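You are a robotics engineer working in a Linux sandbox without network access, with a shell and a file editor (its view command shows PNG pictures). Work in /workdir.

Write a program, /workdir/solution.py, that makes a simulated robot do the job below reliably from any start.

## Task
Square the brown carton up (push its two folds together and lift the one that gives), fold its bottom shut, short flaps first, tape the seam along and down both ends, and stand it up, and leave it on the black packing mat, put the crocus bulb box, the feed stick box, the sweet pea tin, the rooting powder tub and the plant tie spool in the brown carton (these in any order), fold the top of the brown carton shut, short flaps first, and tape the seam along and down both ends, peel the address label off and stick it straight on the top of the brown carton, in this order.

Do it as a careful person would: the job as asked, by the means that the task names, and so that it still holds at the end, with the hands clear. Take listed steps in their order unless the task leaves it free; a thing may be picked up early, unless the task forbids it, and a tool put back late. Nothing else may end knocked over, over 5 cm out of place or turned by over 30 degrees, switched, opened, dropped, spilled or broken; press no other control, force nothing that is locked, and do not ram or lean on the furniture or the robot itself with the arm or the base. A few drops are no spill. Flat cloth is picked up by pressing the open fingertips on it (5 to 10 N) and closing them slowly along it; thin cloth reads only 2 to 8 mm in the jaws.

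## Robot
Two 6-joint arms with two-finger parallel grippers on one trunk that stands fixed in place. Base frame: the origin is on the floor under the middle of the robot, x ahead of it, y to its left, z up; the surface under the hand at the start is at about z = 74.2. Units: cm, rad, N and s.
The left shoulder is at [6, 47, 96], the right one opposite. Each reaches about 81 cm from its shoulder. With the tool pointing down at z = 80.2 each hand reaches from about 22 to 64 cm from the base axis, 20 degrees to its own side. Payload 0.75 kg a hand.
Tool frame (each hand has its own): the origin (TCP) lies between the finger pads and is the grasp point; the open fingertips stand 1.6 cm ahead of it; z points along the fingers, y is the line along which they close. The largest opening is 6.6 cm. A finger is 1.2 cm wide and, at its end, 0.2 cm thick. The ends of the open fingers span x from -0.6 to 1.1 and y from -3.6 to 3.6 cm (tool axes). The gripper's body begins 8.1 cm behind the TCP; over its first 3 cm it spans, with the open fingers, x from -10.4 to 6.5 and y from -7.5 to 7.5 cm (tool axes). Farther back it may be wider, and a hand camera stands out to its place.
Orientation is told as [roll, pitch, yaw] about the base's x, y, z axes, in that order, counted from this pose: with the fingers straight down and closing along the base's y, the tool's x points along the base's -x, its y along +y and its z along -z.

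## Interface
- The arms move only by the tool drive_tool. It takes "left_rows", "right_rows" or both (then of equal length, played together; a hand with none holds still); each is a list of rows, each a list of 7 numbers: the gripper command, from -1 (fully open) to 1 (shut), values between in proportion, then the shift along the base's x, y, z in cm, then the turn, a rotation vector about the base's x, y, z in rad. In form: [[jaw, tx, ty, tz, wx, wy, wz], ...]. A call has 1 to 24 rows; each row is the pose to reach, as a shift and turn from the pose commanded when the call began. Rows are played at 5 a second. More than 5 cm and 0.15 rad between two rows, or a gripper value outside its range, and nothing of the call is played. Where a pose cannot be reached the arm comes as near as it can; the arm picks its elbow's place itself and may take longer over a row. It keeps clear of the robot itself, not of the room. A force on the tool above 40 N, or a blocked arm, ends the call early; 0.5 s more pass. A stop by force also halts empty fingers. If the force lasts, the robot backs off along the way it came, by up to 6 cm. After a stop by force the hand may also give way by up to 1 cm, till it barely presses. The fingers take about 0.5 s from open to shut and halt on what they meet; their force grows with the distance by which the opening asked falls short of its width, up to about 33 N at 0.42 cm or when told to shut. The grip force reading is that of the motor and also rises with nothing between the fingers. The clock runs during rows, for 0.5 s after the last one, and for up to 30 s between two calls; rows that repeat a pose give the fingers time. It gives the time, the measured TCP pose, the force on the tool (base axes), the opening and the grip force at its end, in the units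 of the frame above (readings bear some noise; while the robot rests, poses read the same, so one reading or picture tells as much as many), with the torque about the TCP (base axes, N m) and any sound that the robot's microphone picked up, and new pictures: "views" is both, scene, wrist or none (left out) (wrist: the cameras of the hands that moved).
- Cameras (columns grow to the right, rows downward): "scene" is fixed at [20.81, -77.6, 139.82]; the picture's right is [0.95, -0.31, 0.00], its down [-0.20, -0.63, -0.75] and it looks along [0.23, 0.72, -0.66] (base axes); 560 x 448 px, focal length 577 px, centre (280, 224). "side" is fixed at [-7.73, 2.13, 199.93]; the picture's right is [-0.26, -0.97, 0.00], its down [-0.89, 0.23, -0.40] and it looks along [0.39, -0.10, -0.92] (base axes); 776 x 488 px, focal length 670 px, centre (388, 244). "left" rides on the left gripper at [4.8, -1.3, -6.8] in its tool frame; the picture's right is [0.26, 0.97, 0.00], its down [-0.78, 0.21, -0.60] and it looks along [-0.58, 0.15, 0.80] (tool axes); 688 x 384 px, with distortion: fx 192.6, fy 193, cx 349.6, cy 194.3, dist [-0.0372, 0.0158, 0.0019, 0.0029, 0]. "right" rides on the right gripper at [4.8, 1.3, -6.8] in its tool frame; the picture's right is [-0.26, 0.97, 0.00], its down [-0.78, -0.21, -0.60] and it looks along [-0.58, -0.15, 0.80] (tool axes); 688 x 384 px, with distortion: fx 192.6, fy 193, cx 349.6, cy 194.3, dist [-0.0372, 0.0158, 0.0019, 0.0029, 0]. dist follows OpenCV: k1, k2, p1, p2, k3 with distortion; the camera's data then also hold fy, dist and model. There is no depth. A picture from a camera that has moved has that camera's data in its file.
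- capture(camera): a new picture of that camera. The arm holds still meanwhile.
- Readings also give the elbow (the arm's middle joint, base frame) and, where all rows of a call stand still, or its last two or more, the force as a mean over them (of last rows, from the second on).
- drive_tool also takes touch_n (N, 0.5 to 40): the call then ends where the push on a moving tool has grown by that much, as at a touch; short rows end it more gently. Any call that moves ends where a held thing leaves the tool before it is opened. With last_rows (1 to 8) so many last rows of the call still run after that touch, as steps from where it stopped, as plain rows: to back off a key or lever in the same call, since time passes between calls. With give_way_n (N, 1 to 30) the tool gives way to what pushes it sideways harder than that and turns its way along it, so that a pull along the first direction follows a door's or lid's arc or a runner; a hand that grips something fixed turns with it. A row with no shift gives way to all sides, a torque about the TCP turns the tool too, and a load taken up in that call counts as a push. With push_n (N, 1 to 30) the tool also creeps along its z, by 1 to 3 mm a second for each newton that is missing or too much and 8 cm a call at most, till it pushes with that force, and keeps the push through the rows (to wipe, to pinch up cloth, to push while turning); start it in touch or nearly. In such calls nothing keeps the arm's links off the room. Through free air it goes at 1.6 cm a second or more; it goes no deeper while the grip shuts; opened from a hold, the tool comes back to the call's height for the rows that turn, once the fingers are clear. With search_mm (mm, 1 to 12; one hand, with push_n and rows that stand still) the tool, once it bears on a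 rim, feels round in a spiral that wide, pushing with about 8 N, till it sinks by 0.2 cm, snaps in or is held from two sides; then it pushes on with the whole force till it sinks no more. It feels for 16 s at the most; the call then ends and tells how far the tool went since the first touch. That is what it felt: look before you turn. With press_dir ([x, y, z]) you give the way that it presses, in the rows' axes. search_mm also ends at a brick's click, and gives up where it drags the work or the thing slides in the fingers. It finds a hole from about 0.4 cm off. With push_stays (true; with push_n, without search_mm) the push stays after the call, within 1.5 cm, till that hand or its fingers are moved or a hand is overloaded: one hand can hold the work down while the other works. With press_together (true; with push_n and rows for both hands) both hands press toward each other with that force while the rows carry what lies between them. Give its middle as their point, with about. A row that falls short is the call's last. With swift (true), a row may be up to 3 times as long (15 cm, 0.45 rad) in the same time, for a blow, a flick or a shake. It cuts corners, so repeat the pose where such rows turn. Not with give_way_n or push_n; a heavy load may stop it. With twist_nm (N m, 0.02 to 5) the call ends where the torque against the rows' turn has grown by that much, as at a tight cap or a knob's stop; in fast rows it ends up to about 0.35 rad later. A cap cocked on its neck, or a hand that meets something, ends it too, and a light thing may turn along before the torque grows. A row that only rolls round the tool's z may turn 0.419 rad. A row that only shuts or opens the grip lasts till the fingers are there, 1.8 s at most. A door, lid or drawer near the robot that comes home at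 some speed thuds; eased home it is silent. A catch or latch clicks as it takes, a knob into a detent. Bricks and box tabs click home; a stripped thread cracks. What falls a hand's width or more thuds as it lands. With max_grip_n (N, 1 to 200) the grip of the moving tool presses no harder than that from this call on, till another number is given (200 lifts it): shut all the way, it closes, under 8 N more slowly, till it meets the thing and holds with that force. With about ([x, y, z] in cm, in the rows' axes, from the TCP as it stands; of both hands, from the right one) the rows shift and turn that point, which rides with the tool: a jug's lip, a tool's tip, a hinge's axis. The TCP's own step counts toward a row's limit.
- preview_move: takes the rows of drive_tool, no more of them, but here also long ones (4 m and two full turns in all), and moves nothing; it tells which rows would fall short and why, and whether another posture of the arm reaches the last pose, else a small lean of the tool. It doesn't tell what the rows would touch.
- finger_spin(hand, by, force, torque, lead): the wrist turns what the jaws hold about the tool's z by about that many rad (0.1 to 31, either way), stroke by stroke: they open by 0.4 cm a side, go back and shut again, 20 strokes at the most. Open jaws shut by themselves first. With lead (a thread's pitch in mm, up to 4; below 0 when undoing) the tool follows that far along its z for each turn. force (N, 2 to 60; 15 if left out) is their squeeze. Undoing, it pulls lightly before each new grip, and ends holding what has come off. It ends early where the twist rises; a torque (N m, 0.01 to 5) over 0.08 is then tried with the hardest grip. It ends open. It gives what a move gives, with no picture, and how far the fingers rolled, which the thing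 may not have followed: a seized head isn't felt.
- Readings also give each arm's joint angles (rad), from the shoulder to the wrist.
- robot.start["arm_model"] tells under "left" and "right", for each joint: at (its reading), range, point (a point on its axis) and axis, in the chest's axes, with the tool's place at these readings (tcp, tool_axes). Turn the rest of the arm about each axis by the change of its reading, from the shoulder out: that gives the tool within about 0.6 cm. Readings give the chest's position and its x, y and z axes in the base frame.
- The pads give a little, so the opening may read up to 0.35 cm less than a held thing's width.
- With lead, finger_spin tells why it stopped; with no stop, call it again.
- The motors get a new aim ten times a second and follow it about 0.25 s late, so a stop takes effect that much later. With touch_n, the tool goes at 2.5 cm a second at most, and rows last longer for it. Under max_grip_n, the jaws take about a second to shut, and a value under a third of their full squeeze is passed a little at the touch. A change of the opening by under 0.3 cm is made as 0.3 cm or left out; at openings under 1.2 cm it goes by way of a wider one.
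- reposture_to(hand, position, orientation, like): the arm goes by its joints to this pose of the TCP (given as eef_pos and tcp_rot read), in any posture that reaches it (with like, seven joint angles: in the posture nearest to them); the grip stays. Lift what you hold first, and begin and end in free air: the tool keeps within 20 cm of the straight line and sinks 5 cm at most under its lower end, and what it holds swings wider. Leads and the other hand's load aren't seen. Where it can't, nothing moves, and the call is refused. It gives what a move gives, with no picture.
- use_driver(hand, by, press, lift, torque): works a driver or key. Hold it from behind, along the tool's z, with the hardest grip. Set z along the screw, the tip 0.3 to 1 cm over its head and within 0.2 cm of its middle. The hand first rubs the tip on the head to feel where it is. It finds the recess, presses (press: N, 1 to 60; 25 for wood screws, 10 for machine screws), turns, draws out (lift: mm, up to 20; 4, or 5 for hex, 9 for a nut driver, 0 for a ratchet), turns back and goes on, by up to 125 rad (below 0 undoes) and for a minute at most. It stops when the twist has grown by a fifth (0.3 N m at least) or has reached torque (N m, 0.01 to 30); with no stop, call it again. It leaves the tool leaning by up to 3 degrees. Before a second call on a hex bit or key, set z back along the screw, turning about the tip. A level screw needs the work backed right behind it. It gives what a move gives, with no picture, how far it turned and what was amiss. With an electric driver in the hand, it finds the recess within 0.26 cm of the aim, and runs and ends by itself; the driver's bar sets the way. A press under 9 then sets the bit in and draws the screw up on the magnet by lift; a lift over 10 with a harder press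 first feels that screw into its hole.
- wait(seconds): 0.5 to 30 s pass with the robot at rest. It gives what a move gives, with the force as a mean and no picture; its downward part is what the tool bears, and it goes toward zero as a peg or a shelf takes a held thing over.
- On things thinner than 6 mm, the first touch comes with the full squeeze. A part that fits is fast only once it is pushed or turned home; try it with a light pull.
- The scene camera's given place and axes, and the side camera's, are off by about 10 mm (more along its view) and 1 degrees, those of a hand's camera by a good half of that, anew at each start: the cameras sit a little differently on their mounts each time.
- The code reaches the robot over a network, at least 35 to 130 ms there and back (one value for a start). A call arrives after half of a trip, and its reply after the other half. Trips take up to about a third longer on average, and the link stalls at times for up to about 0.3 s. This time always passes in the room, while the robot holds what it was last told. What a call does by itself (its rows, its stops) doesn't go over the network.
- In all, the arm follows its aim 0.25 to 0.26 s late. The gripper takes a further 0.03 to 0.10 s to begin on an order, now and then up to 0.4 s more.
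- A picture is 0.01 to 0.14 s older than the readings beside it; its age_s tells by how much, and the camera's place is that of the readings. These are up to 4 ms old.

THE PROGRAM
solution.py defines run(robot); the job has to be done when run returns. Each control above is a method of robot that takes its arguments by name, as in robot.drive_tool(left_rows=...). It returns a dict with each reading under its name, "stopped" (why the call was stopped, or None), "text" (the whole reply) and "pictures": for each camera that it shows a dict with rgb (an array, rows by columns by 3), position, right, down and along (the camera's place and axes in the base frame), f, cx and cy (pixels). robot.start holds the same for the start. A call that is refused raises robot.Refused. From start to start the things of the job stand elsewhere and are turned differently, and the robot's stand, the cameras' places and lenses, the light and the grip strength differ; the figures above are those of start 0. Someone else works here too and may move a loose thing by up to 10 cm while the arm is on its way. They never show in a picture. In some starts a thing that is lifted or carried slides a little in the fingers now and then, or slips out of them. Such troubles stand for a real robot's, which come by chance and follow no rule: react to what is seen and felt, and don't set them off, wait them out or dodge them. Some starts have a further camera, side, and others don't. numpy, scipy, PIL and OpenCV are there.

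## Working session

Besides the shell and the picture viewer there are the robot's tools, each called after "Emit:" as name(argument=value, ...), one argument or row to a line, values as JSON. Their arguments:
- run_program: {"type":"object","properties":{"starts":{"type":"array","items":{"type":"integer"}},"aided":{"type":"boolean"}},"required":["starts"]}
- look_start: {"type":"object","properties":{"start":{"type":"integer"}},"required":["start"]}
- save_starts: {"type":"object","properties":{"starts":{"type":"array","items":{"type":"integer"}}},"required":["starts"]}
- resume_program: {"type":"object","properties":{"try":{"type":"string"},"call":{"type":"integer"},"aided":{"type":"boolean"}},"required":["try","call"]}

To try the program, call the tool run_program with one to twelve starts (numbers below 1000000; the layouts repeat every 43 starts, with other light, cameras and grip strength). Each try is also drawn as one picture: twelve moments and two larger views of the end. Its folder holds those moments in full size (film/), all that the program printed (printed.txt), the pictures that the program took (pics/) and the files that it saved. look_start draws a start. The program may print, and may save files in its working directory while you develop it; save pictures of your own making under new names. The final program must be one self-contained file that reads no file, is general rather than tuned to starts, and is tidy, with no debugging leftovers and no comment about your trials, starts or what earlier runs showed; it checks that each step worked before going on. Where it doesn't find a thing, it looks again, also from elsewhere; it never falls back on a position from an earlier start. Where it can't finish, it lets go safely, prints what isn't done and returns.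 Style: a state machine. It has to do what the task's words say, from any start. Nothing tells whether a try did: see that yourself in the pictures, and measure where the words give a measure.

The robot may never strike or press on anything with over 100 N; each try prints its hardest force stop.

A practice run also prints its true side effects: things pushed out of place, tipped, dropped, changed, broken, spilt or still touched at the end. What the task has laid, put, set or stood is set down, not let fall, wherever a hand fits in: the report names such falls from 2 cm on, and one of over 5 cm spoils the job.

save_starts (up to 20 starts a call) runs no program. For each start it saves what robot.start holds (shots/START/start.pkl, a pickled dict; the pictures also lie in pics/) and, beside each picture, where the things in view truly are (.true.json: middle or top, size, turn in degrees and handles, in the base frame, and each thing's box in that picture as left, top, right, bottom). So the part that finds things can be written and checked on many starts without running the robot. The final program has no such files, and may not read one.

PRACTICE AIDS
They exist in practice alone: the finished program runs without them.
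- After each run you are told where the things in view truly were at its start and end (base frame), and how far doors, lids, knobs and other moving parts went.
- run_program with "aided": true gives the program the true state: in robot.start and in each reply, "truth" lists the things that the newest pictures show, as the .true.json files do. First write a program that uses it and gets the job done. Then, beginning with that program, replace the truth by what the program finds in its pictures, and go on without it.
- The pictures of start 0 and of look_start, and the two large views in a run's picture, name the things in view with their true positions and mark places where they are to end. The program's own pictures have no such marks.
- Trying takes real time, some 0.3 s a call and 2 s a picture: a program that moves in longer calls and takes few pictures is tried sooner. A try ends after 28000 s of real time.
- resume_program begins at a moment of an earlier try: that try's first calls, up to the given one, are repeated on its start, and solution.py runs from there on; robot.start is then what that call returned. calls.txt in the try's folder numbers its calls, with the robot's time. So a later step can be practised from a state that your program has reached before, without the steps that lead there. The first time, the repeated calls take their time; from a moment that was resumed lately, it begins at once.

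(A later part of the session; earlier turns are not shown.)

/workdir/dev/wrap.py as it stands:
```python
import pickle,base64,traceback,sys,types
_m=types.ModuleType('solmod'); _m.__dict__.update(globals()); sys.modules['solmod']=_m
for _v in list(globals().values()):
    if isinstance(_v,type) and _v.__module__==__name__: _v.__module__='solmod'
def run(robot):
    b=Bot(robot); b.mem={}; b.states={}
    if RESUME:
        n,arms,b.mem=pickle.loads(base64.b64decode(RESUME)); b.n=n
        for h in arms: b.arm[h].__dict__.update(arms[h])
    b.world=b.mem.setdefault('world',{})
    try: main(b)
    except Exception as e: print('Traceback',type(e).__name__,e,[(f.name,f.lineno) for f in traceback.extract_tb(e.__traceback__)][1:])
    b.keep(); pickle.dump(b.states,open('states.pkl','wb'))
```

```bash
cd /workdir; sed -n 640,830p src/70_job.py
```

```text
            self.clear_round(in_the_way[0])
        return 'make_room'

    def pack(self):
        """Put the next of the goods into the carton: the left hand brings it near, the right one puts it in."""
        robot, right, carton, thing = self.robot, self.right, self.carton, self.goods[0]
        pitches = (-15, -10, -20, -5, -25)
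        grip = next(self.grips(right, thing, thing.place, 0.3, pitches), None)
        if grip is None:
            places = [vec(*(self.stage[:2] + way), yaw, TABLE_Z) for way in product((0, 2), (0, 2, -2, 4)) for yaw in (65, 50, 80)]
            places = [place for place in places if any(self.grips(right, thing, place, 0.9, pitches))]
            if not self.bring(self.left, thing, places):
                self.clear_round(thing)
            return 'pack'
        self.straighten()
        self.park(self.left)
        self.pick_up(right, thing, grip)
        across, up, roll = SLOTS[thing.name]
        slot = vec(*carton.at(0, across)[:2], carton.pose[2], FLOOR_Z + up)
        self.set_down(*astride(thing, slot, 0, grip[1], roll)[:2], up=20 - up)
        self.goods.pop(0)
        return 'pack' if self.goods else 'fold_short_flaps'

    # ------------------------------------------------------------------------ taping

    def rolling_up(self):
        """Stops for the roller's lower end while the gun, which is too heavy to lift flat, rolls upright on it."""
        lying, upright = frame(-Z, self.gun.axes[:, 0]), gun_tool(CLOSING_YAW, 10)
        shares = np.linspace(self.handle_roll() / 87, 1, 16)
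        tools = [between((ZERO, lying), (ZERO, upright), share)[1] for share in shares]
        aside = np.clip(35 + self.gun.pose[1] - self.carton.pose[1], 0, 6) * np.clip(4 * (shares - shares[0]), 0, 1)
        return [(at_height(self.gun.pose, TABLE_Z + 0.1 + 1.2 * norm(tool[:2, 2])) - way * Y, tool)
                for tool, way in zip(tools, aside)]

    def handle_roll(self):
        """By how much the hand must roll at the gun's handle for the forearm to stay within its range."""
        def spare(roll):
            return min(0.05, margin(self.right.true.inverse(*self.at_handle(roll=roll), bend=-1)))
        return max((10.5, 12, 14, 16, 18), key=spare)

    def at_handle(self, up=0.0, ahead=0.0, roll=None):
        axes, roll = self.gun.axes, (roll or self.handle_roll()) + 0.3 * up
        return at_height(self.gun.pose, 76 + up) + axes @ vec(ahead - 18.6, 3.36, 0), axes @ about(X, roll) @ frame(-Z, X)

    def bend_right_wrist(self, bend):
        """Swing the wrist over to its other bend, at a place with free air all round."""
        tools = {1: DOWN, -1: about(X, 20) @ frame(-Z, X)}
        for place in (vec(36, -48, 95), vec(34, -54, 98), vec(38, -52, 101)):
            if self.right.bend != bend:
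                self.robot.travel({self.right: Goal(place, tools[-bend], self.right.opening, ZERO)})
                with suppress(Failed):
                    self.robot.reposture(self.right, place, tools[bend], bend)
        check(self.right.bend == bend, 'the right wrist does not swing over')

    def hover_over_gun(self):
        for up in (17, 21, 15, 19):
            before = self.gun.pose
            self.robot.travel({self.right: Goal(*self.at_handle(up, 4), FULL_WIDTH, ZERO)})
            views = self.eyes.look('right')
            seen = self.gun.track(views) or self.see(self.gun, views + self.eyes.look('scene'))
            self.note(self.gun)
            if seen and norm((self.gun.pose - before) * [1, 1, 0.2]) < 3:
                return
        raise Failed('the tape gun is not to be seen')

    def take_gun(self):
        robot, right = self.robot, self.right
        self.bend_right_wrist(-1)
        self.hover_over_gun()
        robot.move(right, self.at_handle(6), opening=4.3)
        robot.move(right, self.at_handle(), step=1.2)
        robot.settle(right)
        robot.set_opening(right, 0, rows=2)
        dbg('gun')
        self.in_hand = right, self.gun, None
        check(1.6 < right.width < 3.3, 'the tape gun is not in the hand')
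        del robot.room[self.gun.name]
        right.point, right.load = ROLLER + 2.9 * Z, (0.002, GUN_MIDDLE)
        robot.move(right, *self.rolling_up(), touching=True)
        right.load, right.carried = (0.005, GUN_MIDDLE), GUN_BALLS
        robot.shift(right, 4.7 * Z)
        dbg('up')
        check(abs(right.width - 2.1) < 0.3, 'the tape gun sits askew in the hand')

    def put_gun_back(self):
        robot, right = self.robot, self.right
        stops = self.rolling_up()[::-1]
        robot.travel({right: Goal(stops[0][0] + 6.7 * Z, stops[0][1], 0, ROLLER + 2.9 * Z)})
        robot.move(right, (stops[0][0] + 1.2 * Z,), step=1.5)
        right.load = (0.002, GUN_MIDDLE)
        robot.move(right, *stops, touching=True)
        right.empty_hand()
        right.point = ZERO
        robot.move(right, self.at_handle(), step=1, touching=True)
        robot.set_opening(right, 4.3, rows=2)
        self.in_hand = None
        self.note(self.gun)
        robot.move(right, self.at_handle(7))
        self.bend_right_wrist(1)

    def on_seam(self, s, up, tilt, down=0.0, across=0.9):
        """A stop for the roller's axle, at a place along the seam and above the carton's rim."""
        return self.carton.at(s, across, up), gun_tool(self.carton.pose[2], tilt), -down * Z

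    def tape_end(self, end, heights, tilt):
        """Dab the tape onto an end wall till it is heard to come off the roll; a steady push twists the gun in the fingers."""
        robot, carton, depth = self.robot, self.carton, 11.5
        for enough in (len(heights) // 2, 2, 1):
            rips = 0
            for up in heights:
                robot.sounds, across = '', 0.7 - end * (0.5 + 0.5 * (11.5 - depth))
                robot.move(self.right, *[self.on_seam(end * s, up, tilt, 0, across) for s in (14.6, 14.6, depth)],
                           step=9, touching=True)
                rips += ('rip' in robot.sounds) - 9 * ('snap' in robot.sounds and up in heights[-2:])
                depth = max(9.3, depth - (0.17 if rips else 0.33))
                gun_dbg(carton)
            if rips >= enough:
                carton.pose[:2] += carton.e[:2] * ((self.right.at - carton.at(12.5 * end)) @ carton.e)
                return
        raise Failed('the tape does not stick to an end wall')

    def tape_seam(self):
        """Lay the tape up one end wall, along the seam and down the other wall, and tear it off over the blade."""
        robot, left, right, carton = self.robot, self.left, self.right, self.carton

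        def roll(*stops):
            robot.move(right, *[self.on_seam(*stop) for stop in stops], step=1, touching=True)
            gun_dbg(carton)

        def steepest(s, tilts):
            return max(tilts, key=lambda tilt: min(1.0, robot.clearance(right, Goal(*self.on_seam(s, -4.2, tilt)[:2], 0, ROLLER), ['carton'])))

        hold, side = carton.at(1, 4, 0.55), azimuth(carton.pose[2] + 122)
        first, last = steepest(15, range(-30, -5, 5)), steepest(-15, range(67, 57, -3))
        dbg('tilt %d %d' % (first, last))
        robot.travel({right: Goal(*self.on_seam(15, -4, first)[:2], 0, ROLLER)})
        robot.settle(right)
        self.tape_end(1, (-4, -3.4, -2.8, -2, -0.8, 0.6), first)
        robot.sounds = ''
        roll((14.1, 0.8, first), (14.1, 3.5, -15), (9.5, 3.5, -10), (9.4, 1.8, -10, 8), (3, 1.8, -5, 8))
        check(norm(right.at - right.wanted) < 1.5, 'the roller does not get round the corner')
        robot.move(left, (None, None, ZERO), (left.wanted + 3 * Z - carton.e,))
        robot.travel({left: Goal(hold + 7 * side + 2.5 * Z, leaning(side, 58, -Z), 0)})
        roll((-3.5, 1.8, 10, 8), (-9, 1.7, 25, 8))
        robot.move(left, (hold + 1.5 * Z,))
        robot.move(left, (hold, None, -16 * Z), touching=True)
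        roll((-12.3, 1.4, 30, 6), (-13.6, 1, 36, 5), (-14.4, 0.2, 50), (-14.8, -0.5, last))
        check(robot.sounds.count('rip') > 3, 'the tape does not stick along the seam')
        self.tape_end(-1, (-0.6, -1.3, -2, -2.7, -3.5), last)
        robot.move(right, self.on_seam(-19, -4, 45), self.on_seam(-22, 5, 23), step=1)
        check('snap' in robot.sounds, 'the tape is not cut')

    # ------------------------------------------------------------------------ the label

    def slide_over(self):
        """Slide the carton to the left of the mat, out of the way to the label."""
        self.locate(self.carton)
        self.slide_carton(vec(*self.mat.pose[:2], 0) + vec(-1, 11, 15))
        return 'put_label_on'

    def put_label_on(self):
        """Peel the label off by its free end, lay it along the seam, pin it with the left hand and let go."""
        robot, left, right, carton, label = self.robot, self.left, self.right, self.carton, self.label
        self.locate(label, [right])
        self.bend_right_wrist(-1)
        ahead = label.axes[:, 0]
        pinch = at_height(label.centre - 3.6 * ahead, label.base + label.size[2] - 0.15)
        tool = max((label_tool(label.pose[2], dip) for dip in (22, 28, 34)),
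                   key=lambda tool: min(0.8, robot.clearance(right, Goal(pinch - 2 * ahead, tool, 3), ['feeder', 'label'])))
        robot.travel({right: Goal(pinch - 5 * ahead + Z, tool, 3), left: self.on_label(3, 8, 8, 0)})
        robot.move(right, (pinch - 2.5 * ahead,), step=1.5)
        robot.settle(right)
        robot.move(right, (pinch,), step=0.7, touching=True)
        robot.set_opening(right, 0, rows=2)
        good_dbg('pinched', right, label, 'right')
        robot.move(right, *[(pinch - back * ahead + up * Z,) for back, up in ((6, 6), (10, 9), (10, 14))], step=0.8)
        good_dbg('peeled', right, label, 'right', 'scene')
        right.carried = LABEL_BALLS
        robot.travel({right: Goal(carton.at(-1.5, 0, 12), label_tool(carton.pose[2]), 0)}, speed=0.5)
        robot.move(right, (carton.at(-1.5, 0, 8.4),), step=1.5)
        robot.settle(right)
        good_dbg('over', right, label, 'right', 'left')
        check(not label.track(self.eyes.look('scene')), 'the label is still on its feeder')
        robot.rows_per_call = 8
        robot.move(right, *[(carton.at(s, 0, up),) for s, up in ((-1.5, 5.4), (-2.6, 3.4), (-3.4, 1.6))], step=0.7)
        good_dbg('laid', right, label, 'left')
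        robot.move(left, self.on_label(3, 0, 2.5)[:2])
        robot.move(left, (carton.at(3, 0, 0.5),), (None, None, -8 * Z), step=1, touching=True)
        robot.set_opening(right, 1.3, rows=2)
        right.empty_hand()
        robot.move(right, (carton.at(-8.4, 0, 1.6),), step=0.6, touching=True)
```

```bash
cd /workdir; cat src/20_arms.py
```

```text
# ---------------------------------------------------------------------------- arm control

STIFFNESS = vec(86, 265, 227, 70, 75, 15)                   # of the joints, N m / rad
FRICTION = {'left': vec(.0051, .0098, .0083, .0025, .0022, .006),       # by which they trail, rad
            'right': vec(.0062, .0062, .0098, .0025, .0022, .003)}
SAG = {'left': vec(.007, .002, .009, .001), 'right': vec(.0005, -.0005, .006, .0027)}
SOFTNESS = vec(1, 1, 1, 3.3, 3, 3)
ROW_SHIFT, ROW_TURN = 4.9, 0.147

Goal = namedtuple('Goal', 'place tool opening point', defaults=(FULL_WIDTH, TIP))


class Arm:
    """One arm: where it truly is, where it should be, and the command that brings it there.

    The arm is built a little differently from what the robot is told, sags, and trails by friction.
    All poses here are true ones; only `aim`, the pose last commanded, is in the robot's own terms.
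    """

    def __init__(self, side, reply):
        self.side = side
        self.told, self.true = Linkage(side), Linkage(side)
        self.bias = np.zeros(6)         # what is left of the trailing, learned in free air
        self.drift = np.zeros(6)        # the way each joint last went, -1 to 1
        self.point = TIP                # of the tool: places and forces are told for it
        self.empty_hand()
        self.read(reply)
        self.opening = self.width
        self.restart()

    def empty_hand(self):
        self.load, self.carried = (0.0, ZERO), np.zeros((0, 4))

    def read(self, reply):
        def reading(name):
            return np.array(reply[self.side + '_' + name], float)
        tool = Rotation.from_euler('xyz', reading('tcp_rot')).as_matrix() @ DOWN
        coarse = np.delete(reading('joint angles'), 2)
        fine = self.told.inverse(reading('eef_pos'), tool, coarse)
        self.q = fine if fine is not None and norm(fine - coarse) < 0.05 else coarse
        self.p, self.tool = self.true.forward(self.q)
        self.width, self.grip = float(reading('gripper_width')), float(reading('gripper_force'))
        self.push = norm(reading('contact_force'))

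    def restart(self, aim=None):
        """Go on from where the arm stands, under a command that may be only roughly known."""
        self.aim, self.unsure = aim or self.told.forward(self.q), aim is None
        self.goal, self.goal_q, self.force = (self.p, self.tool), self.q.copy(), ZERO
        self.drift = np.zeros(6)

    def correct(self, change):
        """Take in a change of the joints' offsets and of the shoulder's place and axes."""
        true = self.true
        true.offset, true.shoulder = true.offset + change[:6], true.shoulder + change[6:9]
        true.axes = rotation(change[9:]) @ true.axes
        (self.p, self.tool), self.goal = true.forward(self.q), true.forward(self.goal_q)

    def learn(self):
        """Put down to the model whatever the arm, resting in free air, is off its goal."""
        error = self.q - self.goal_q
        if self.unsure:
            self.aim = self.told.forward(self.told.inverse(*self.aim, self.q) + error)
        else:
            self.bias = self.bias + error
        self.goal_q, self.unsure = self.q.copy(), False

    @property
    def bend(self):
        return np.sign(self.goal_q[4])

    @property
    def at(self):
        return self.p + self.tool @ self.point

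    @property
    def wanted(self):
        return self.goal[0] + self.goal[1] @ self.point

    def posture(self, p, tool, bend=None):
        q = self.true.posture(p, tool, bend or self.bend, spare=0.012)
        if q is None:
            raise Unreachable('the %s arm cannot reach %s' % (self.side, p.round()))
        return q

    def sag(self, q):
        p, tool, axes, places = self.true.chain(q)
        masses = np.array([places[2], places[3], places[3] + 10 * tool[:, 2],
                           places[3] + 10 * tool[:, 0], p + tool @ self.load[1]])
        levers = (np.cross(masses[:, None] - places, -Z) * axes).sum(2) / 30
        levers[0, 2:] = levers[1, 3:] = 0
        return SOFTNESS * (np.r_[SAG[self.side], self.load[0]] @ levers)

    def line(self, *stops, step=3.0, opening=None):
        """Rows (opening, TCP, axes, force) that lead the tool's point straight through the stops.

        A stop is (place, axes, force); what is None or left out stays as it was.
        """
        opening = self.opening if opening is None else opening
        old, point, rows = (self.wanted, self.goal[1], self.force), self.point, []
        for stop in stops:
            new = [was if now is None else now for was, now in zip(old, (*stop, None, None))]
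            turn = norm(rotvec_of(new[1] @ old[1].T))
            count = int(max((norm(new[0] - old[0]) + turn * norm(point)) / step, turn / 0.1,
                            norm(new[2] - old[2]) / 4) - 1e-6) + 1
            for share in np.arange(1, count + 1) / count:
                place, tool = between(old, new, share)
                rows.append((opening, place - tool @ point, tool, old[2] + (new[2] - old[2]) * share))
            old = new
        return rows

    def commands(self, rows):
        """For each row the pose to command, and the arm's state after it."""
        q, drift, bias, result = self.goal_q, self.drift, self.bias, []
        for opening, p, tool, force in rows:
            last, q = q, self.true.inverse(p, tool, q)
            if margin(q) < 0:
                raise Unreachable('the %s arm cannot reach %s' % (self.side, p.round()))
            drift = np.clip(drift + (q - last) / 0.0015, -1, 1)
            bias = bias * np.exp(-norm(q - last) / 1.2)
            press = self.true.jacobian(q, self.point)[:3].T @ force / 100 / STIFFNESS
            aim = self.told.forward(q - bias - self.sag(q) + FRICTION[self.side] * drift + press)
            result.append(dict(aim=aim, opening=opening, goal=(p, tool), goal_q=q, drift=drift, bias=bias,
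                               force=force))
        return result


class Robot:
    """The two arms, moved in true coordinates."""

    def __init__(self, link):
        self.link = link
        self.left, self.right = self.arms = [Arm(side, link.start) for side in SIGN]
        self.room = {}                  # obstacles by name
        self.rows_per_call = 24
        self.sounds = ''

    def other(self, arm):
        return self.left if arm is self.right else self.right

    def call(self, control, **arguments):
        try:
            reply = getattr(self.link, control)(**arguments)
        except self.link.Refused as refusal:
            reply = self.link.wait(seconds=0.5)
            for arm in self.arms:
                arm.read(reply)
                arm.restart()
            raise Failed('a call was refused (%s)' % refusal)
        if 'left_eef_pos' in reply:
            for arm in self.arms:
                arm.read(reply)
        self.sounds += str(reply.get('heard') or '')
        return reply

    def play(self, paths, free=()):
        """Play rows on one or both arms. `free` names those that end in free air."""
        length = max(map(len, paths.values()))
        plans = [arm.commands(rows + rows[-1:] * (length - len(rows))) for arm, rows in paths.items()]
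        steps, last = [], [arm.aim for arm in paths]
        for states in zip(*plans):
            count = 1 + int(max(max(norm(state['aim'][0] - was[0]) / ROW_SHIFT,
                                    norm(rotvec_of(state['aim'][1] @ was[1].T)) / ROW_TURN)
                                for state, was in zip(states, last)))
            steps += [[dict(state, aim=between(was, state['aim'], k / count)) for state, was in zip(states, last)]
                      for k in range(1, count + 1)]
            last = [state['aim'] for state in states]
        for first in range(0, len(steps), self.rows_per_call):
            batch = dict(zip(paths, zip(*steps[first:first + self.rows_per_call])))
            reply = self.call('drive_tool', **{arm.side + '_rows': [
                [self.jaw(state['opening']), *(state['aim'][0] - arm.aim[0]).tolist(),
                 *rotvec_of(state['aim'][1] @ arm.aim[1].T).tolist()] for state in states]
                for arm, states in batch.items()})
            for arm, states in batch.items():
                vars(arm).update(states[-1])
            if reply['stopped'] or any('out of reach' in key for key in reply):
                for arm in paths:
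                    arm.restart()
                raise Failed('an arm was stopped (%s)' % (reply['stopped'] or 'out of reach'))
        for arm in free:
            arm.learn()

    @staticmethod
    def jaw(opening):
        return float(np.clip(1 - 2 * opening / FULL_WIDTH, -1, 1))

    def move(self, arm, *stops, touching=False, **options):
        """Lead one hand through the stops; see Arm.line."""
        self.play({arm: arm.line(*stops, **options)}, free=() if touching else [arm])

    def move_both(self, stops, touching=False, **options):
        """Lead both hands through their stops, which the function `stops` gives for an arm."""
        self.play({arm: arm.line(*stops(arm), **options) for arm in self.arms}, free=() if touching else self.arms)

    def shift(self, arm, way, **options):
        self.move(arm, (arm.wanted + way, None, ZERO), **options)

    def settle(self, *arms, within=0.12, times=2):
        """Correct what the arms, in free air, are still off their goals."""
        for _ in range(times):
            off = [arm for arm in arms if norm(arm.at - arm.wanted) > within]
            if off:
                self.play({arm: [(arm.opening, *arm.goal, arm.force)] for arm in off}, free=off)

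    def feel(self, arms, way, reach):
        """Lead the hands on in small steps till each, having begun to move, is held back."""
        going = set()
        for _ in range(int(reach / 0.2)):
            before = {arm: arm.at for arm in arms}
            self.play({arm: arm.line((arm.wanted + 0.2 * way,)) for arm in arms})
            progress = {arm: (arm.at - before[arm]) @ way for arm in arms}
            arms = [arm for arm in arms
                    if progress[arm] > 0.07 or (arm.wanted - arm.at) @ way < (0.2 if arm in going else 0.6)]
            going.update(arm for arm in arms if progress[arm] > 0.12)
            if not arms:
                return
        raise Failed('a hand feels nothing where it should')

    def rise(self, arm, height):
        """Raise a hand by so much in ever smaller steps, so that no joint has to turn back, and let it rest there."""
        level = arm.at[2] + height
        for _ in range(8):
            if level - arm.at[2] > 0.06:
                self.move(arm, (arm.wanted + 0.7 * (level - arm.at[2]) * Z,), touching=True)
        arm.learn()
        arm.goal = arm.p, arm.tool

    def set_opening(self, arm, opening, rows=1):
        arm.opening = opening
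        if self.call('drive_tool', **{arm.side + '_rows': [[self.jaw(opening), 0, 0, 0, 0, 0, 0]] * rows})['stopped']:
            arm.restart()

    def wait(self, seconds):
        self.call('wait', seconds=seconds)

    def reposture(self, arm, p, tool, bend):
        """Swing the arm by its joints to a pose, with the wrist bent the given way."""
        q = arm.posture(p, tool, bend)
        aim = arm.told.forward(q - arm.sag(q))
        self.call('reposture_to', hand=arm.side, position=aim[0].tolist(), like=np.insert(q, 2, 0).tolist(),
                  orientation=Rotation.from_matrix(aim[1] @ DOWN).as_euler('xyz').tolist())
        arm.restart(aim)
        arm.bias = arm.q - q

    def planner(self, arm, opening, other_q=None, skip=()):
        other = self.other(arm)
        other_q = other.goal_q if other_q is None else other_q
        return Planner(arm.true, np.vstack([hand_balls(opening), arm.carried]),
                       [solid for name, solid in self.room.items() if name not in skip],
                       arm_balls(other.true, other_q, np.vstack([hand_balls(other.width), other.carried])))

    def clearance(self, arm, goal, skip=()):
        """How far the arm would be from all obstacles at a goal; far below zero if that is out of reach."""
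        q = arm.true.posture(goal.place - goal.tool @ goal.point, goal.tool, arm.bend)
        return -99.0 if q is None else self.planner(arm, goal.opening, skip=skip).clearance([q])[0, :-1].min()

    def travel(self, goals, speed=1.0):
        """Bring hands to {arm: Goal} round all obstacles, together where that is safe."""
        paths, balls = {}, []
        ends = {arm: arm.posture(place - tool @ point, tool) for arm, (place, tool, _, point) in goals.items()}
        for arm in sorted(goals, key=lambda arm: -min(5, self.planner(arm, FULL_WIDTH).clearance([ends[arm]])[0, -1])):
            opening, arm.point = goals[arm][2:]
            planner = self.planner(arm, max(arm.width, opening), ends[self.other(arm)] if paths else None)
            way = timed(arm.true, planner.route(arm.goal_q, ends[arm]), speed)
            paths[arm] = [(opening, *arm.true.forward(q), ZERO) for q in way]
            balls.append([arm_balls(arm.true, q, planner.hand) for q in way])
        together = False
        if len(balls) == 2:
            gaps = [ball_gap(*(b[min(k, len(b) - 1)] for b in balls)) for k in range(max(map(len, balls)))]
            together = min(gaps) > min(6, gaps[0] - 0.2, gaps[-1] - 0.2)
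        for part in [paths] if together else [{arm: rows} for arm, rows in paths.items()]:
            self.play(part, free=part)
```

```bash
cd /workdir; sed -n 1,135p src/70_job.py
```

```text
# ---------------------------------------------------------------------------- the job

SURVEY = [(34, 16, 100, 0, 0, 0), (25, 11, 106, -15, -20, 55), (24, 15, 94, -35, 15, 55), (33, 38, 98, -35, 25, 50),
          (30, 30, 104, 0, -15, 0), (32, 35, 108, 20, -25, -60), (34, 17, 93, 35, 20, -55), (28, 42, 102, 0, 0, -25)]
PITCHES = (0, -10, -20, 10, -30, 20, -40, -50)         # of a hand that takes a thing; below 0 toward its camera
ROLLS = (0, 10, -10, 18, -18)           # of that hand; a low box yields to it
TRIES = 6
FOLD_HOLDS = (19, 0.9), (23, 1.1), (19, 0.7)           # left hand's lean, right one's height: the folds give only if pushed between the layers
HOVER, NEAR, FLOOR_Z = 5.0, 18.0, 75.0
SPLAYED = -40.0                         # how the long top flaps rest while the carton is packed
SLOTS = {'feed stick box': (3.4, 0.2, 16), 'crocus bulb box': (-3.0, 0.55, -12), 'sweet pea tin': (3.7, 2.75, 10),
         'rooting powder tub': (-2.8, 4.2, -5), 'plant tie spool': (3.2, 4.8, 5)}     # across, above the floor, hand's roll
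CLOSING_YAW = -45.0                     # of the seam, for which both hands reach all flaps
ROLLER, GUN_MIDDLE = vec(18.6, 3.36, -0.9), vec(8.6, -0.6, -0.9)       # of the gun in the hand, in tool axes
LABEL_BALLS = np.array([[0, -1, 5, 4], [0, -3, 8, 4]])
GUN_BALLS = np.array([[*ROLLER, 3.2], [15, 1, -.9, 3.5], [8.1, -2.3, -.9, 6.2], [-4.9, 0, -.9, 2.5], [-9, 0, -.9, 2]])


def gun_tool(yaw, tilt):
    """Tool axes that stand the gun on its roller over a seam at that yaw, the handle tilted to lead the way."""
    return frame(azimuth(yaw + 90), azimuth(yaw) * sin(tilt) - Z * cos(tilt))


def label_tool(yaw, dip=22.0):
    """Tool axes with the fingers one above the other, pointing along that yaw and a little down."""
    return leaning(-azimuth(yaw), 90 - dip, azimuth(yaw + 90))


def astride(thing, place, turn, pitch, roll=0.0):
    """A goal for the fingers on both sides of a thing that stands at place (x, y, yaw, z)."""
    x, y, yaw, z = place
    tool = about(Z, yaw + turn) @ about(X, roll) @ about(Y, pitch) @ DOWN
    return Goal(vec(x, y, z + max(0.8, thing.size[2] - 2, 0.3 + FULL_WIDTH / 2 * abs(sin(roll)))), tool)


def survey_goal(arm, x, y, z, roll, pitch, yaw):
    """A pose of the left hand, or its mirror image for the right one."""
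    s = -SIGN[arm.side]
    return Goal(vec(x, s * (y + 3) - 3, z), about(Z, s * yaw) @ about(X, s * roll) @ about(Y, pitch) @ DOWN, point=ZERO)


def furniture(mat):
    """What stands fixed round a mat that has its middle there."""
    return dict(table=Solid((60, 0, TABLE_Z - 10), (200, 300, 20.2)), stand=STAND, pole=Solid((-8, 0, 120), (10, 10, 90)),
                planter=Solids(Solid(mat + vec(18.5, 48, 25 + up + 25), (width, width, 50), round=True)
                               for up, width in ((0, 19), (5, 21.5), (10, 24))),
                leaflet=Solid(mat + vec(36.5, 19, 10.5), (10, 43, 31), about(Y, 30)))


class Job:
    """The state machine. Each state is a method that returns the name of the next one."""

    def __init__(self, link):
        self.robot = Robot(link)
        self.eyes = Eyes(self.robot)
        self.left, self.right = self.robot.arms
        self.mat, self.gun, self.label, self.carton = packing_mat(), TapeGun(), address_label(), flat_carton()
        self.goods = goods()            # those that are still to be packed
        self.in_hand = None             # (arm, thing, the goal at which it was taken)
        self.attempt = 0

    # ------------------------------------------------------------------------ looking

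    def note(self, thing):
        self.robot.room[thing.name] = thing.solid()

    def viewpoint(self, arm, target, turn=0.0, distance=35.0):
        """A goal from which the hand's camera sees the target from that arm's side."""
        sight = -unit(azimuth(-SIGN[arm.side] * (105 + turn)) + Z)
        return Goal(target - distance * sight, frame(sight, -X) @ about(Y, 15), point=self.eyes.mounts[arm.side][0])

    def look_at(self, target, turn=0.0, arms=None):
        """Take pictures with all cameras, those of the hands from the first viewpoint that is free."""
        robot, goals = self.robot, {}
        for arm, more in product(arms or robot.arms, (0, 25, 50, -25, 70)):
            goal = self.viewpoint(arm, target, turn + more)
            if arm not in goals and robot.clearance(arm, goal) > 1:
                goals[arm] = goal
        check(goals, 'there is no place to look from')
        robot.travel(goals)
        return self.eyes.look(*self.eyes.mounts)

    def search(self, thing, views):
        """Look for a thing all over the bench."""
        x, y = self.mat.pose[:2]
        taken = [self.robot.room[name] for name in ('carton', 'tape gun', 'feeder') if name != thing.name]
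        return thing.find(views, (22, x + 24, y - 42, y + 60), taken)

    def see(self, thing, views):
        """Look for a thing where it was, then round there, then anywhere."""
        seen = thing.track(views) or thing.track(views, spread=3) or self.search(thing, views)
        self.note(thing)
        return seen

    def locate(self, thing, arms=None):
        """Look at a thing, again and from elsewhere till it is seen."""
        for turn in (0, 25, -20, 10):
            before = thing.centre
            views = self.look_at(at_height(before, max(82, thing.base + thing.size[2] - 4)), turn, arms)
            if self.see(thing, views) and norm(thing.centre - before) < 5:
                return
        raise Failed('the %s is not to be seen' % thing.name)

    def park(self, *arms):
        self.robot.travel({arm: survey_goal(arm, *SURVEY[-1]) for arm in arms})

    # ------------------------------------------------------------------------ states

    def survey(self):
        """Look round, work out the true geometry of arms and cameras, and find all things."""
        robot, views = self.robot, []
        robot.room = dict(bench=Solid((60, 0, TABLE_Z), (200, 300, 20)), hanging=Solid((60, 36, 124), (30, 46, 52)),
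                          back=Solid((80, 0, 85), (46, 90, 40)), pole=Solid((-8, 0, 120), (10, 10, 90)))
        for arm in robot.arms:
            robot.reposture(arm, arm.p + Z, DOWN, 1)
        for pose in SURVEY:
            robot.travel({arm: survey_goal(arm, *pose) for arm in robot.arms})
            views += self.eyes.look(*SIGN)
        views += self.eyes.look(*(name for name in self.eyes.mounts if name not in SIGN))
        if min(map(self.eyes.calibrate(views).get, SIGN)) < 200:
            raise Failed('the cameras do not agree')
        views = views[:4] + views[8:10] + views[12:14] + views[16:]
        if not (self.carton.find(views, (22, 62, -45, 20))
                and self.mat.track(views, (*self.carton.pose[:2], 0), 5, rounds=20)):
            raise Failed('the carton is not to be seen on its mat')
        x, y = self.mat.pose[:2]
        if not (self.gun.find(views, (22, 72, y - 42, y - 10)) and self.label.find(views, (x + 12, x + 34, y - 26, y - 4))):
            raise Failed('the tape gun or the label is not to be seen')
        robot.room = furniture(vec(x, y, TABLE_Z))
        robot.room['feeder'] = Solid(self.label.centre + self.label.axes @ vec(1.9, 0, 0), (15.6, 13, 8), self.label.axes)
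        self.note(self.carton)
        self.note(self.gun)
        for thing in self.goods:
            if not self.search(thing, views):
                raise Failed('the %s is not to be seen' % thing.name)
```

```bash
cd /workdir; cat dev2/wrap.py; cat mk; cat tmp/look.py; cat tmp/tr.py; cat tools/lg.py
```

```text
# ======== development wrapper
import pickle,base64,traceback,sys,types,zlib,time
np.set_printoptions(suppress=True,linewidth=220,precision=1)
_m=types.ModuleType('solmod'); sys.modules['solmod']=_m
TIMES=[]
class Link:
    def __init__(s,r,n=0):
        s.r=r; s.n=n; s.start=dict(r.start); s.Refused=r.Refused; s.truth=r.start.get('truth') or []; s.clock=r.start['clock']; s.last=r.start; s.known={}
        if not SIDE and 'pictures' in s.start: s.start['pictures']={k:v for k,v in s.start['pictures'].items() if k!='side'}
    def __getattr__(s,name):
        if name.startswith('__'): raise AttributeError(name)
        def f(**kw):
            t0=time.time(); c0=s.clock
            try: rep=getattr(s.r,name)(**kw)
            finally: TIMES.append((s.n+1,name,round(c0,1),round(time.time()-t0,1)))
            s.n+=1; s.clock=rep.get('clock',s.clock)
            if 'left_eef_pos' in rep: s.last=rep
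            s.truth=rep.get('truth') or s.truth
            watch(s)
            if rep.get('stopped'): print('  #%d STOP'%s.n,str(rep['stopped'])[:110])
            for k in rep:
                if 'out of reach' in k: print('  #%d REACH'%s.n,k[:5],str(rep[k])[:150])
            if rep.get('heard'): print('  #%d heard'%s.n,str(rep['heard']).replace('rip, ','r')[:80])
            return rep
        return f
    def __reduce__(s): return (int,())
MOVERS=('centre_flat_carton','press_folds','bend_over','stand_on_top','turn_over','swing_round','slide_over')
def watch(s):
    fs=[f.name for f in traceback.extract_stack()[2:-2]]; fs=[f for f in fs if hasattr(Job,f) or f in ('travel','settle','set_opening')]; fs=[f for f in fs if f!='step']
    held=JOB.in_hand[1].name if 'JOB' in globals() and JOB.in_hand else '?'
    for t in s.truth:
        n=t['name']
        if 'centre' not in t or 'carton ' in n: continue
        p=vec(*t['centre'],t.get('yaw',0),t.get('tilt',0)); q=s.known.get(n)
        if q is None: s.known[n]=p; continue
        d=p-q; d[3]=wrap(d[3])
        if norm(d[:3])>0.9 or abs(d[3])>6 or abs(d[4])>8:
            s.known[n]=p
            inside=hasattr(JOB.carton,'rim') and n!='brown carton' and norm(p[:2]-JOB.carton.pose[:2])<9 and 'set_down' not in fs
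            if held in n or inside or (n=='brown carton' and any(f in MOVERS for f in fs) and 'travel' not in fs) or ('label' in n and 'put_label_on' in fs): continue
            print('  #%d MOVED'%s.n,n,'by',d,'in','>'.join(fs[-3:]))
def T(name):
    for t in LINK.truth:
        if t['name']==name: return t
def carton_truth():
    o=[]
    for t in LINK.truth:
        n=t['name']
        if n=='brown carton': o.append('_%s y%.0f t%.0f'%(vec(*t['centre']),t['yaw'],t['tilt']))
        elif 'now' in t and (not FLAPS or 'wall' in n or FLAPS in n): o.append('%s%d'%(''.join(w[0] for w in n.split()[2:]),t['now']))
    return ' '.join(sorted(o))
def dbg(tag='',*cams):
    for c in cams: LINK.capture(camera=c)
    if QUIET: return
    print('#%d'%LINK.n,tag,*['%s%s F%s w%.1f'%(a.side[0],a.at-a.wanted,np.round(LINK.last[a.side+'_contact_force']).astype(int),a.width) for a in JOB.robot.arms if a.side[0] in ARMS],carton_truth())
def good_dbg(tag,arm,thing,*cams):
    if QUIET>1: return
    for c in cams[:0 if QUIET else 9]: LINK.capture(camera=c)
    t=T(thing.name); c=JOB.carton; s=''
    if t:
        d=vec(*t['centre'])-arm.at; s='rel%s z%.1f yaw%.0f tilt%.0f'%(d,t['centre'][2],t['yaw'],t['tilt'])
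        if hasattr(c,'rim'): k=vec(*t['centre'])-c.at(); s+=' sn%s'%vec(k@c.e,k@c.n)
    print('#%d'%LINK.n,tag,arm.side[0],arm.at-arm.wanted,'w%.2f'%arm.width,s)
def gun_dbg(carton,cam='scene'):
    if QUIET: return
    LINK.capture(camera=cam); R=JOB.right; e,n,c=carton.e,carton.n,carton.at(); d=R.at-c; g=T('red tape gun'); tr=''
    if g:
        v=vec(*g['handles'][0])-g['centre']; th=np.degrees(np.arctan2(-v@e,v[2]))-10.2; p=g['centre']+gun_tool(carton.pose[2],th)@vec(14.15,5.05,0)-c; w=unit(v); side=np.degrees(np.arcsin(w@n)); tr=vec(p@e,p@n-15*(w@n),p[2],th,side,g['yaw'],g['tilt'])
    print('#%d'%LINK.n,vec(d@e,d@n,d[2]),'true',tr,'F',np.round(np.array(LINK.last['right_contact_force'])@carton.axes).astype(int),'w%.2f'%R.width,true_carton(carton))
def true_carton(carton):
    t=T('brown carton')
    if not t: return ''
    e=azimuth(t['yaw']); c=vec(*t['centre'])-7.67*np.cross(Z,e)*(1 if carton.rim<90 else -1); d=c-carton.at()
    return 'carton off %s'%vec(d@carton.e,d@carton.n,wrap(t['yaw']-carton.pose[2],180))
def overlay(views,shapes,name):
    ims=[]
    for v in views:
        im=v.rgb[:,:,::-1].copy(); im[~v.open]=im[~v.open]*0.7+np.array([60,0,0]); pts=[]
        for faces in shapes:
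            for P in faces[0]:
                for a,b in zip(P,np.roll(P,1,0)):
                    L=a+(b-a)*np.linspace(0,1,8)[:,None]; L=L[v.homogeneous(L)[:,2]>1]
                    if len(L)>1:
                        uv=v.pixels(L); uv=uv[np.abs(uv).max(1)<3000]; pts.append(uv)
                        if len(uv)>1: cv2.polylines(im,[(uv*16).astype(np.int32)],False,(0,0,255),1,cv2.LINE_AA,4)
        c=np.median(np.vstack(pts),0) if pts else np.array([300,200]); x=int(np.clip(c[0]-190,0,im.shape[1]-380)); y=int(np.clip(c[1]-170,0,im.shape[0]-340))
        ims.append(im[y:y+340,x:x+380])
    cv2.imwrite(name,np.hstack(ims))
_track=Thing.track
def track(s,views,guess=None,spread=1.0,**k):
    g=vec(*(s.pose if guess is None else guess)); _r=s.refine; Q=[]
    def refine(*a,**kw): Q.append(_r(*a,**kw)); return Q[-1]
    s.refine=refine
    try: ok=_track(s,views,guess,spread,**k)
    finally: del s.refine
    if STATE!='survey':
        p,q=Q[-1]; print('#%d see %s'%(LINK.n,s.name),p,'q%.1f'%q,'moved %.1f'%norm((p-g)[:2]),(true_carton(s) if hasattr(s,'rim') else '')+carton_truth() if s.name=='carton' else T(s.name) and (T(s.name)['centre'],T(s.name).get('yaw'),T(s.name).get('tilt')))
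        overlay(views,s.shapes(p[None]),'fit%03d_%s.png'%(LINK.n,s.name.split()[0]))
        if DUMP:
            for v in views: v.colours=None
            pickle.dump((views,s,g,p,LINK.truth),open('fit%03d.pkl'%LINK.n,'wb'))
    return ok
Thing.track=track
_m.__dict__.update(globals())
for _v in list(globals().values()):
    if isinstance(_v,type) and _v.__module__==__name__: _v.__module__='solmod'
def key_of(rep): return tuple(np.round([rep['clock'],*rep['left_eef_pos'],*rep['right_eef_pos']],1))
def run(robot):
    global LINK,JOB,STATE
    stdout=sys.stdout; sys.stdout=open('log.txt','w',buffering=1)
    states={}; LINK=Link(robot); STATE='survey'; t0=time.time()
    if robot.start['clock']>0.5:
        key=min(RESUME,key=lambda k:sum(abs(a-b)*w for a,b,w in zip(k,key_of(robot.start),[0.1]+[1]*6)))
        assert abs(key[0]-robot.start['clock'])<15,'wrong call'
        LINK.n,STATE,JOB=pickle.loads(zlib.decompress(base64.b64decode(RESUME[key]))); JOB.robot.link=LINK; STATE=FIRST or STATE
    else: JOB=Job(LINK)
    try:
        while True:
            states[LINK.n]=(STATE,key_of(dict(LINK.last,clock=LINK.clock)),base64.b64encode(zlib.compress(pickle.dumps((LINK.n,STATE,JOB)))).decode())
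            if STATE=='done' or (STATE==STOP and len(states)>1) or len(states)>COUNT: break
            print('== #%d t%.0f r%.0f'%(LINK.n,LINK.clock,time.time()-t0),STATE)
            STATE=globals()[STATE](JOB) if STATE.startswith('x_') else JOB.step(STATE) if hasattr(JOB,'step') else getattr(JOB,STATE)()
    except Exception as e: print('Traceback',type(e).__name__,e,[(f.name,f.lineno) for f in traceback.extract_tb(e.__traceback__)][1:])
    print('end #%d t%.0f real %.0f'%(LINK.n,LINK.clock,time.time()-t0)); pickle.dump(states,open('states.pkl','wb')); pickle.dump((t0,time.time(),TIMES),open('times.pkl','wb'))
    sys.stdout.close(); sys.stdout=stdout
    print(time.strftime('%H:%M:%S',time.gmtime(t0)),*[l[:150] for l in open('log.txt') if not l.startswith(('#','==','  #'))],sep=' ',end='')
#!/usr/bin/env python3
# mk [-r RUN[,RUN] STATE[:k]|CALL] [NAME=value ...] [files...]
import sys,pickle,os,py_compile,glob
os.chdir('/workdir'); a=sys.argv[1:]; res={}
if a and a[0]=='-r':
    for run in sorted(r for p in a[1].split(',') for r in glob.glob('runs/%s*'%p)):
        if not os.path.exists(run+'/states.pkl'): continue
        S=pickle.load(open(run+'/states.pkl','rb')); name,_,k=a[2].partition(':')
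        hits=[n for n,v in S.items() if v[0]==name or str(n)==name]
        if len(hits)>int(k or 0): n=hits[int(k or 0)]; res[S[n][1]]=S[n][2]; print(run[5:],n,end='; ')
    a=a[3:]
opt=dict(COUNT=999,STOP=None,FIRST=None,SIDE=False,QUIET=False,DUMP=False,ARMS='lr',FLAPS='')
for x in a:
    if '=' in x: k,v=x.split('=',1); opt[k]=int(v) if v.isdigit() else v
src=''.join(open(f).read() for f in sorted(glob.glob('src/*.py'))+[x for x in a if '=' not in x])
src+='\n'+''.join('%s=%r\n'%kv for kv in opt.items())+'RESUME=%r\n'%res+open('dev2/wrap.py').read()
open('solution.py','w').write(src); py_compile.compile('solution.py',doraise=True)
def x_ends(self,name):
    robot,c=self.robot,self.carton; ims=[]
    for arm,s in ((self.right,1),(self.left,-1))[bool(self.in_hand):]:
        t=c.at(11.3*s,0,-3); goals=[]
        for dip,turn,roll,d in product((30,45,20,55),(0,30,-30),(-X,-Z,Y,-Y,X),(20,25)):
            sight=-(s*azimuth(c.pose[2]+turn)*cos(dip)+Z*sin(dip))
            g=Goal(t-d*sight,frame(sight,roll)@about(Y,15),point=self.eyes.mounts[arm.side][0])
            if robot.clearance(arm,g)>2.5: goals.append(g); break
        if not goals: print('no view',s); ims.append(np.zeros((300,300,3),np.uint8)); continue
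        try: robot.travel({arm:goals[0]})
        except Failed as e: print('no view',e); ims.append(np.zeros((300,300,3),np.uint8)); continue
        v=self.eyes.look(arm.side)[0]
        u,w=v.pixels(t[None])[0].astype(int); im=cv2.copyMakeBorder(v.rgb[:,:,::-1].copy(),200,200,200,200,0)
        ims.append(cv2.resize(im[w+115:w+285,u+115:u+285],(300,300),interpolation=cv2.INTER_CUBIC))
    cv2.imwrite(name,np.hstack(ims))
_pga=Job.put_gun_away
def put_gun_away(self):
    nxt=_pga(self); x_ends(self,'ends_%s.png'%('bottom' if nxt=='turn_over' else 'top')); return nxt
Job.put_gun_away=put_gun_away
def x_seal(self):
    self.attempt=0
    try: self.seal()
    except Failed as e:
        print('FAILED',e)
        for arm in self.right,self.left: self.draw_back(arm)
    else: self.robot.move(self.left, (None, None, ZERO), (self.left.wanted + 6 * self.carton.n + 5 * Z,))
    if self.in_hand: self.robot.travel({self.right:Goal(*self.on_seam(22,8,-10)[:2],0,ROLLER)})
    LINK.capture(camera='scene'); x_ends(self,'ends.png')
    return 'done'
def true_frame():
    t=T('brown carton'); c=JOB.carton
    yaw=c.pose[2]+wrap(t['yaw']-c.pose[2],180); e=azimuth(t['yaw']); p=vec(*t['centre'])-7.67*np.cross(Z,e)*(1 if c.rim<90 else -1)
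    return at_height(p,c.rim),about(Z,yaw)
def traced(name,rows,arms='lr',cams=()):
    f=getattr(Job,name)
    def g(self,*a,**k):
        robot=self.robot; _call=robot.call; old=robot.rows_per_call; robot.rows_per_call=rows
        def call(control,**kw):
            r=_call(control,**kw)
            import sys
            if control=='drive_tool' and not any(fr.name=='travel' for fr in traceback.extract_stack()) and T('brown carton'):
                for cam in cams: LINK.capture(camera=cam)
                p,A=true_frame()
                print('#%d'%LINK.n,*['%s%s F%s'%(x.side[0],(x.at-p)@A,np.round(np.array(LINK.last[x.side+'_contact_force'])@A).astype(int)) for x in robot.arms if x.side[0] in arms],p[:2],'y%.0f'%heading(A[:,0]),' '.join(w for w in carton_truth().split(']')[1].split()[1:] if w[1] in('9','8','b' if self.carton.rim>90 else 't')))
            return r
        robot.call=call; _tr=robot.travel
        def travel(*a,**k):
            robot.rows_per_call=24; _tr(*a,**k); robot.rows_per_call=rows
        robot.travel=travel
        try: return f(self,*a,**k)
        finally: del robot.call,robot.travel; robot.rows_per_call=old
    setattr(Job,name,g)
def x_fold(self):
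    self.fold_long_flaps(); return 'done'
"""lg.py RUN START [from_call] [to_call] [regex]: compact log"""
import sys,re
run,st=sys.argv[1:3]; a=int(sys.argv[3]) if len(sys.argv)>3 else 0; b=int(sys.argv[4]) if len(sys.argv)>4 else 99999; pat=sys.argv[5] if len(sys.argv)>5 else ''
n=0
for l in open('runs/%s_start%s/log.txt'%(run,st)):
    m=re.match(r'[= ]*#(\d+)',l)
    if m: n=int(m[1])
    if not a<=n<=b: continue
    if pat and l.startswith('#') and not re.search(pat,l): continue
    l=re.sub(r' [bflr]bf(-?[0-2]|8[89]|9[01])\b','',l); l=re.sub(r' (bw|lw|rw)(8[5-9]|9[0-5])\b','',l); l=re.sub(r' +',' ',l).replace('[ ','[').replace(' ]',']').replace('carton off','off').replace('. ',' ').replace('.]',']').replace('-0 ','0 ').replace('; the commanded pose is now the measured one','')
    print(l.rstrip()[:200])
```

```bash
cd /workdir; ls runs | tail -30; ls runs/144_start43; grep -n "def tape_end" -A45 runs/144_start43/solution.py 2>/dev/null | cut -c1-220; sed -n 830,907p src/70_job.py
```

```text
130_start81
131_start81
132_start81
133_start81
134_start81
135_start81
136_start13
137_start0
138_start60
139_start76
140_start13
141_start13
142_start22
143_start37
144_start119
144_start43
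144_start44
144_start46
144_start48
144_start50
144_start52
144_start53
144_start54
144_start56
144_start58
144_start90
145_start44
146_start44
147_start48
148_start54
calls.txt
ends_bottom.png
ends_top.png
film
film.png
fit030_crocus.png
fit046_crocus.png
fit056_feed.png
fit073_plant.png
fit089_plant.png
fit106_carton.png
fit146_carton.png
fit161_carton.png
fit173_carton.png
fit185_carton.png
fit197_carton.png
fit201_tape.png
fit251_carton.png
fit263_carton.png
fit273_carton.png
fit286_carton.png
fit289_feed.png
fit306_carton.png
fit309_feed.png
fit327_crocus.png
fit345_carton.png
fit348_crocus.png
fit366_sweet.png
fit385_carton.png
fit388_sweet.png
fit407_rooting.png
fit423_carton.png
fit426_rooting.png
fit445_plant.png
fit464_carton.png
fit467_plant.png
fit486_carton.png
fit498_carton.png
fit510_carton.png
fit522_carton.png
fit526_tape.png
fit576_carton.png
fit588_carton.png
fit592_tape.png
fit644_carton.png
fit651_carton.png
fit655_label.png
fit669_label.png
fit698_label.png
log.txt
pics
printed.txt
solution.py
states.pkl
times.pkl
1943:    def tape_end(self, end, heights, tilt):
1944-        """Dab the tape onto an end wall till it is heard to come off the roll; a steady push twists the gun in the fingers."""
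1945-        robot, carton, depth = self.robot, self.carton, 11.5
1946-        for enough in (len(heights) // 2, 2, 1):
1947-            rips = 0
1948-            for up in heights:
1949-                robot.sounds, across = '', 0.7 - end * (0.5 + 0.5 * (11.5 - depth))
1950-                robot.move(self.right, *[self.on_seam(end * s, up, tilt, 0, across) for s in (14.6, 14.6, depth)],
1951-                           step=9, touching=True)
1952-                rips += ('rip' in robot.sounds) - 9 * ('snap' in robot.sounds and up in heights[-2:])
1953-                depth = max(9.3, depth - (0.17 if rips else 0.33))
1954-                gun_dbg(carton)
1955-            if rips >= enough:
1956-                carton.pose[:2] += carton.e[:2] * ((self.right.at - carton.at(12.5 * end)) @ carton.e)
1957-                return
1958-        raise Failed('the tape does not stick to an end wall')
1959-
1960-    def tape_seam(self):
1961-        """Lay the tape up one end wall, along the seam and down the other wall, and tear it off over the blade."""
1962-        robot, left, right, carton = self.robot, self.left, self.right, self.carton
1963-
1964-        def roll(*stops):
1965-            robot.move(right, *[self.on_seam(*stop) for stop in stops], step=1, touching=True)
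1966-            gun_dbg(carton)
1967-
1968-        def steepest(s, tilts):
1969-            return max(tilts, key=lambda tilt: min(1.0, robot.clearance(right, Goal(*self.on_seam(s, -4.2, tilt)[:2], 0, ROLLER), ['carton'])))
1970-
1971-        hold, side = carton.at(1, 4, 0.55), azimuth(carton.pose[2] + 122)
1972-        first, last = steepest(15, range(-30, -5, 5)), steepest(-15, range(67, 57, -3))
1973-        dbg('tilt %d %d' % (first, last))
1974-        robot.travel({right: Goal(*self.on_seam(15, -4, first)[:2], 0, ROLLER)})
1975-        robot.settle(right)
1976-        self.tape_end(1, (-4, -3.4, -2.8, -2, -0.8, 0.6), first)
1977-        robot.sounds = ''
1978-        roll((14.1, 0.8, first), (14.1, 3.5, -15), (9.5, 3.5, -10), (9.4, 1.8, -10, 8), (3, 1.8, -5, 8))
1979-        check(norm(right.at - right.wanted) < 1.5, 'the roller does not get round the corner')
1980-        robot.move(left, (None, None, ZERO), (left.wanted + 3 * Z - carton.e,))
1981-        robot.travel({left: Goal(hold + 7 * side + 2.5 * Z, leaning(side, 58, -Z), 0)})
1982-        roll((-3.5, 1.8, 10, 8), (-9, 1.7, 25, 8))
1983-        robot.move(left, (hold + 1.5 * Z,))
1984-        robot.move(left, (hold, None, -16 * Z), touching=True)
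1985-        roll((-12.3, 1.4, 30, 6), (-13.6, 1, 36, 5), (-14.4, 0.2, 50), (-14.8, -0.5, last))
1986-        check(robot.sounds.count('rip') > 3, 'the tape does not stick along the seam')
1987-        self.tape_end(-1, (-0.6, -1.3, -2, -2.7, -3.5), last)
1988-        robot.move(right, self.on_seam(-19, -4, 45), self.on_seam(-22, 5, 23), step=1)
        robot.move(right, (carton.at(-8.4, 0, 1.6),), step=0.6, touching=True)
        robot.move(right, (carton.at(-12, 0, 8),), (carton.at(-14, -5, 14),))
        good_dbg('out', right, label, 'left')
        label.pose, label.base = carton.pose[:3].copy(), carton.rim + 0.4 - label.size[2]
        return 'press_label'

    def on_label(self, s, n, up, opening=3.2):
        carton = self.carton
        return Goal(carton.at(s, n, up), leaning(carton.n, 42, -carton.n), opening)

    def press_label(self):
        """Dab the label down all over with the left fingertips."""
        robot, left, carton, label = self.robot, self.left, self.carton, self.label
        robot.move(left, (None, None, ZERO), (left.wanted + 2 * Z,))
        robot.move(left, self.on_label(3, 0, 3)[:2], opening=3.2)
        before = label.centre
        for along, across in product((3.2, -3.2), (0, 2.7, -2.7)):
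            place = at_height(before, carton.rim + 0.5) + label.axes @ vec(along, across, 0)
            robot.move(left, (place + 2 * Z,), (place,), (None, None, -8 * Z), step=1.5, touching=True)
            robot.move(left, (None, None, ZERO), (place + 2.5 * Z,), step=1.5)
            good_dbg('dab', left, label)
        self.locate(label, [left])
        check(norm(label.centre - before) < 1.3, 'the label is not pressed down all over')
        check(abs(wrap(label.pose[2] - carton.pose[2], 180)) < 8, 'the label is not straight')
        return 'done'

    # ------------------------------------------------------------------------ troubles

    def draw_back(self, arm):
        """Bring a hand out of touch, the way it came and up."""
        if not self.in_hand or self.in_hand[0] is not arm:
            self.robot.set_opening(arm, max(arm.width, 4))
        for way in (2 * Z - arm.tool[:, 2], Z, -arm.tool[:, 2]):
            try:
                return self.robot.shift(arm, unit(way) * np.clip(97 - arm.wanted[2], 0.1, 12), step=1.5)
            except Failed:
                continue

    def free_hands(self):
        """Draw the hands back, and put what one of them holds back where it was."""
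        for arm in self.right, self.left:
            self.draw_back(arm)
        if self.in_hand:
            arm, thing, taken = self.in_hand
            if thing is self.gun and arm.width > 1:
                self.put_gun_back()
            elif arm.width > 1:
                self.set_down(*taken, width=arm.width)
            self.in_hand = None
            arm.empty_hand()
            self.note(thing)
        if self.label.base == TABLE_Z:
            self.bend_right_wrist(1)
            self.park(self.left, self.right)
            for arm in self.robot.arms:
                self.robot.reposture(arm, arm.p + Z, arm.tool, 1)

    def step(self, state):
        """Run a state and give the next one. After a trouble, free the hands and try again."""
        for self.attempt in range(TRIES):
            try:
                return getattr(self, state)()
            except Failed as trouble:
                print('%s: %s' % (state, trouble))
            for _ in range(2):
                with suppress(Failed):
                    self.free_hands()
                    break
        raise Failed('it did not work in %d tries' % TRIES)


def run(robot):
    job, state = Job(robot), 'survey'
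    try:
        while state != 'done':
            state = job.step(state)
    except (Failed, robot.Refused) as trouble:
        print('Not done: %s and all after it (%s).' % (state.replace('_', ' '), trouble))
```

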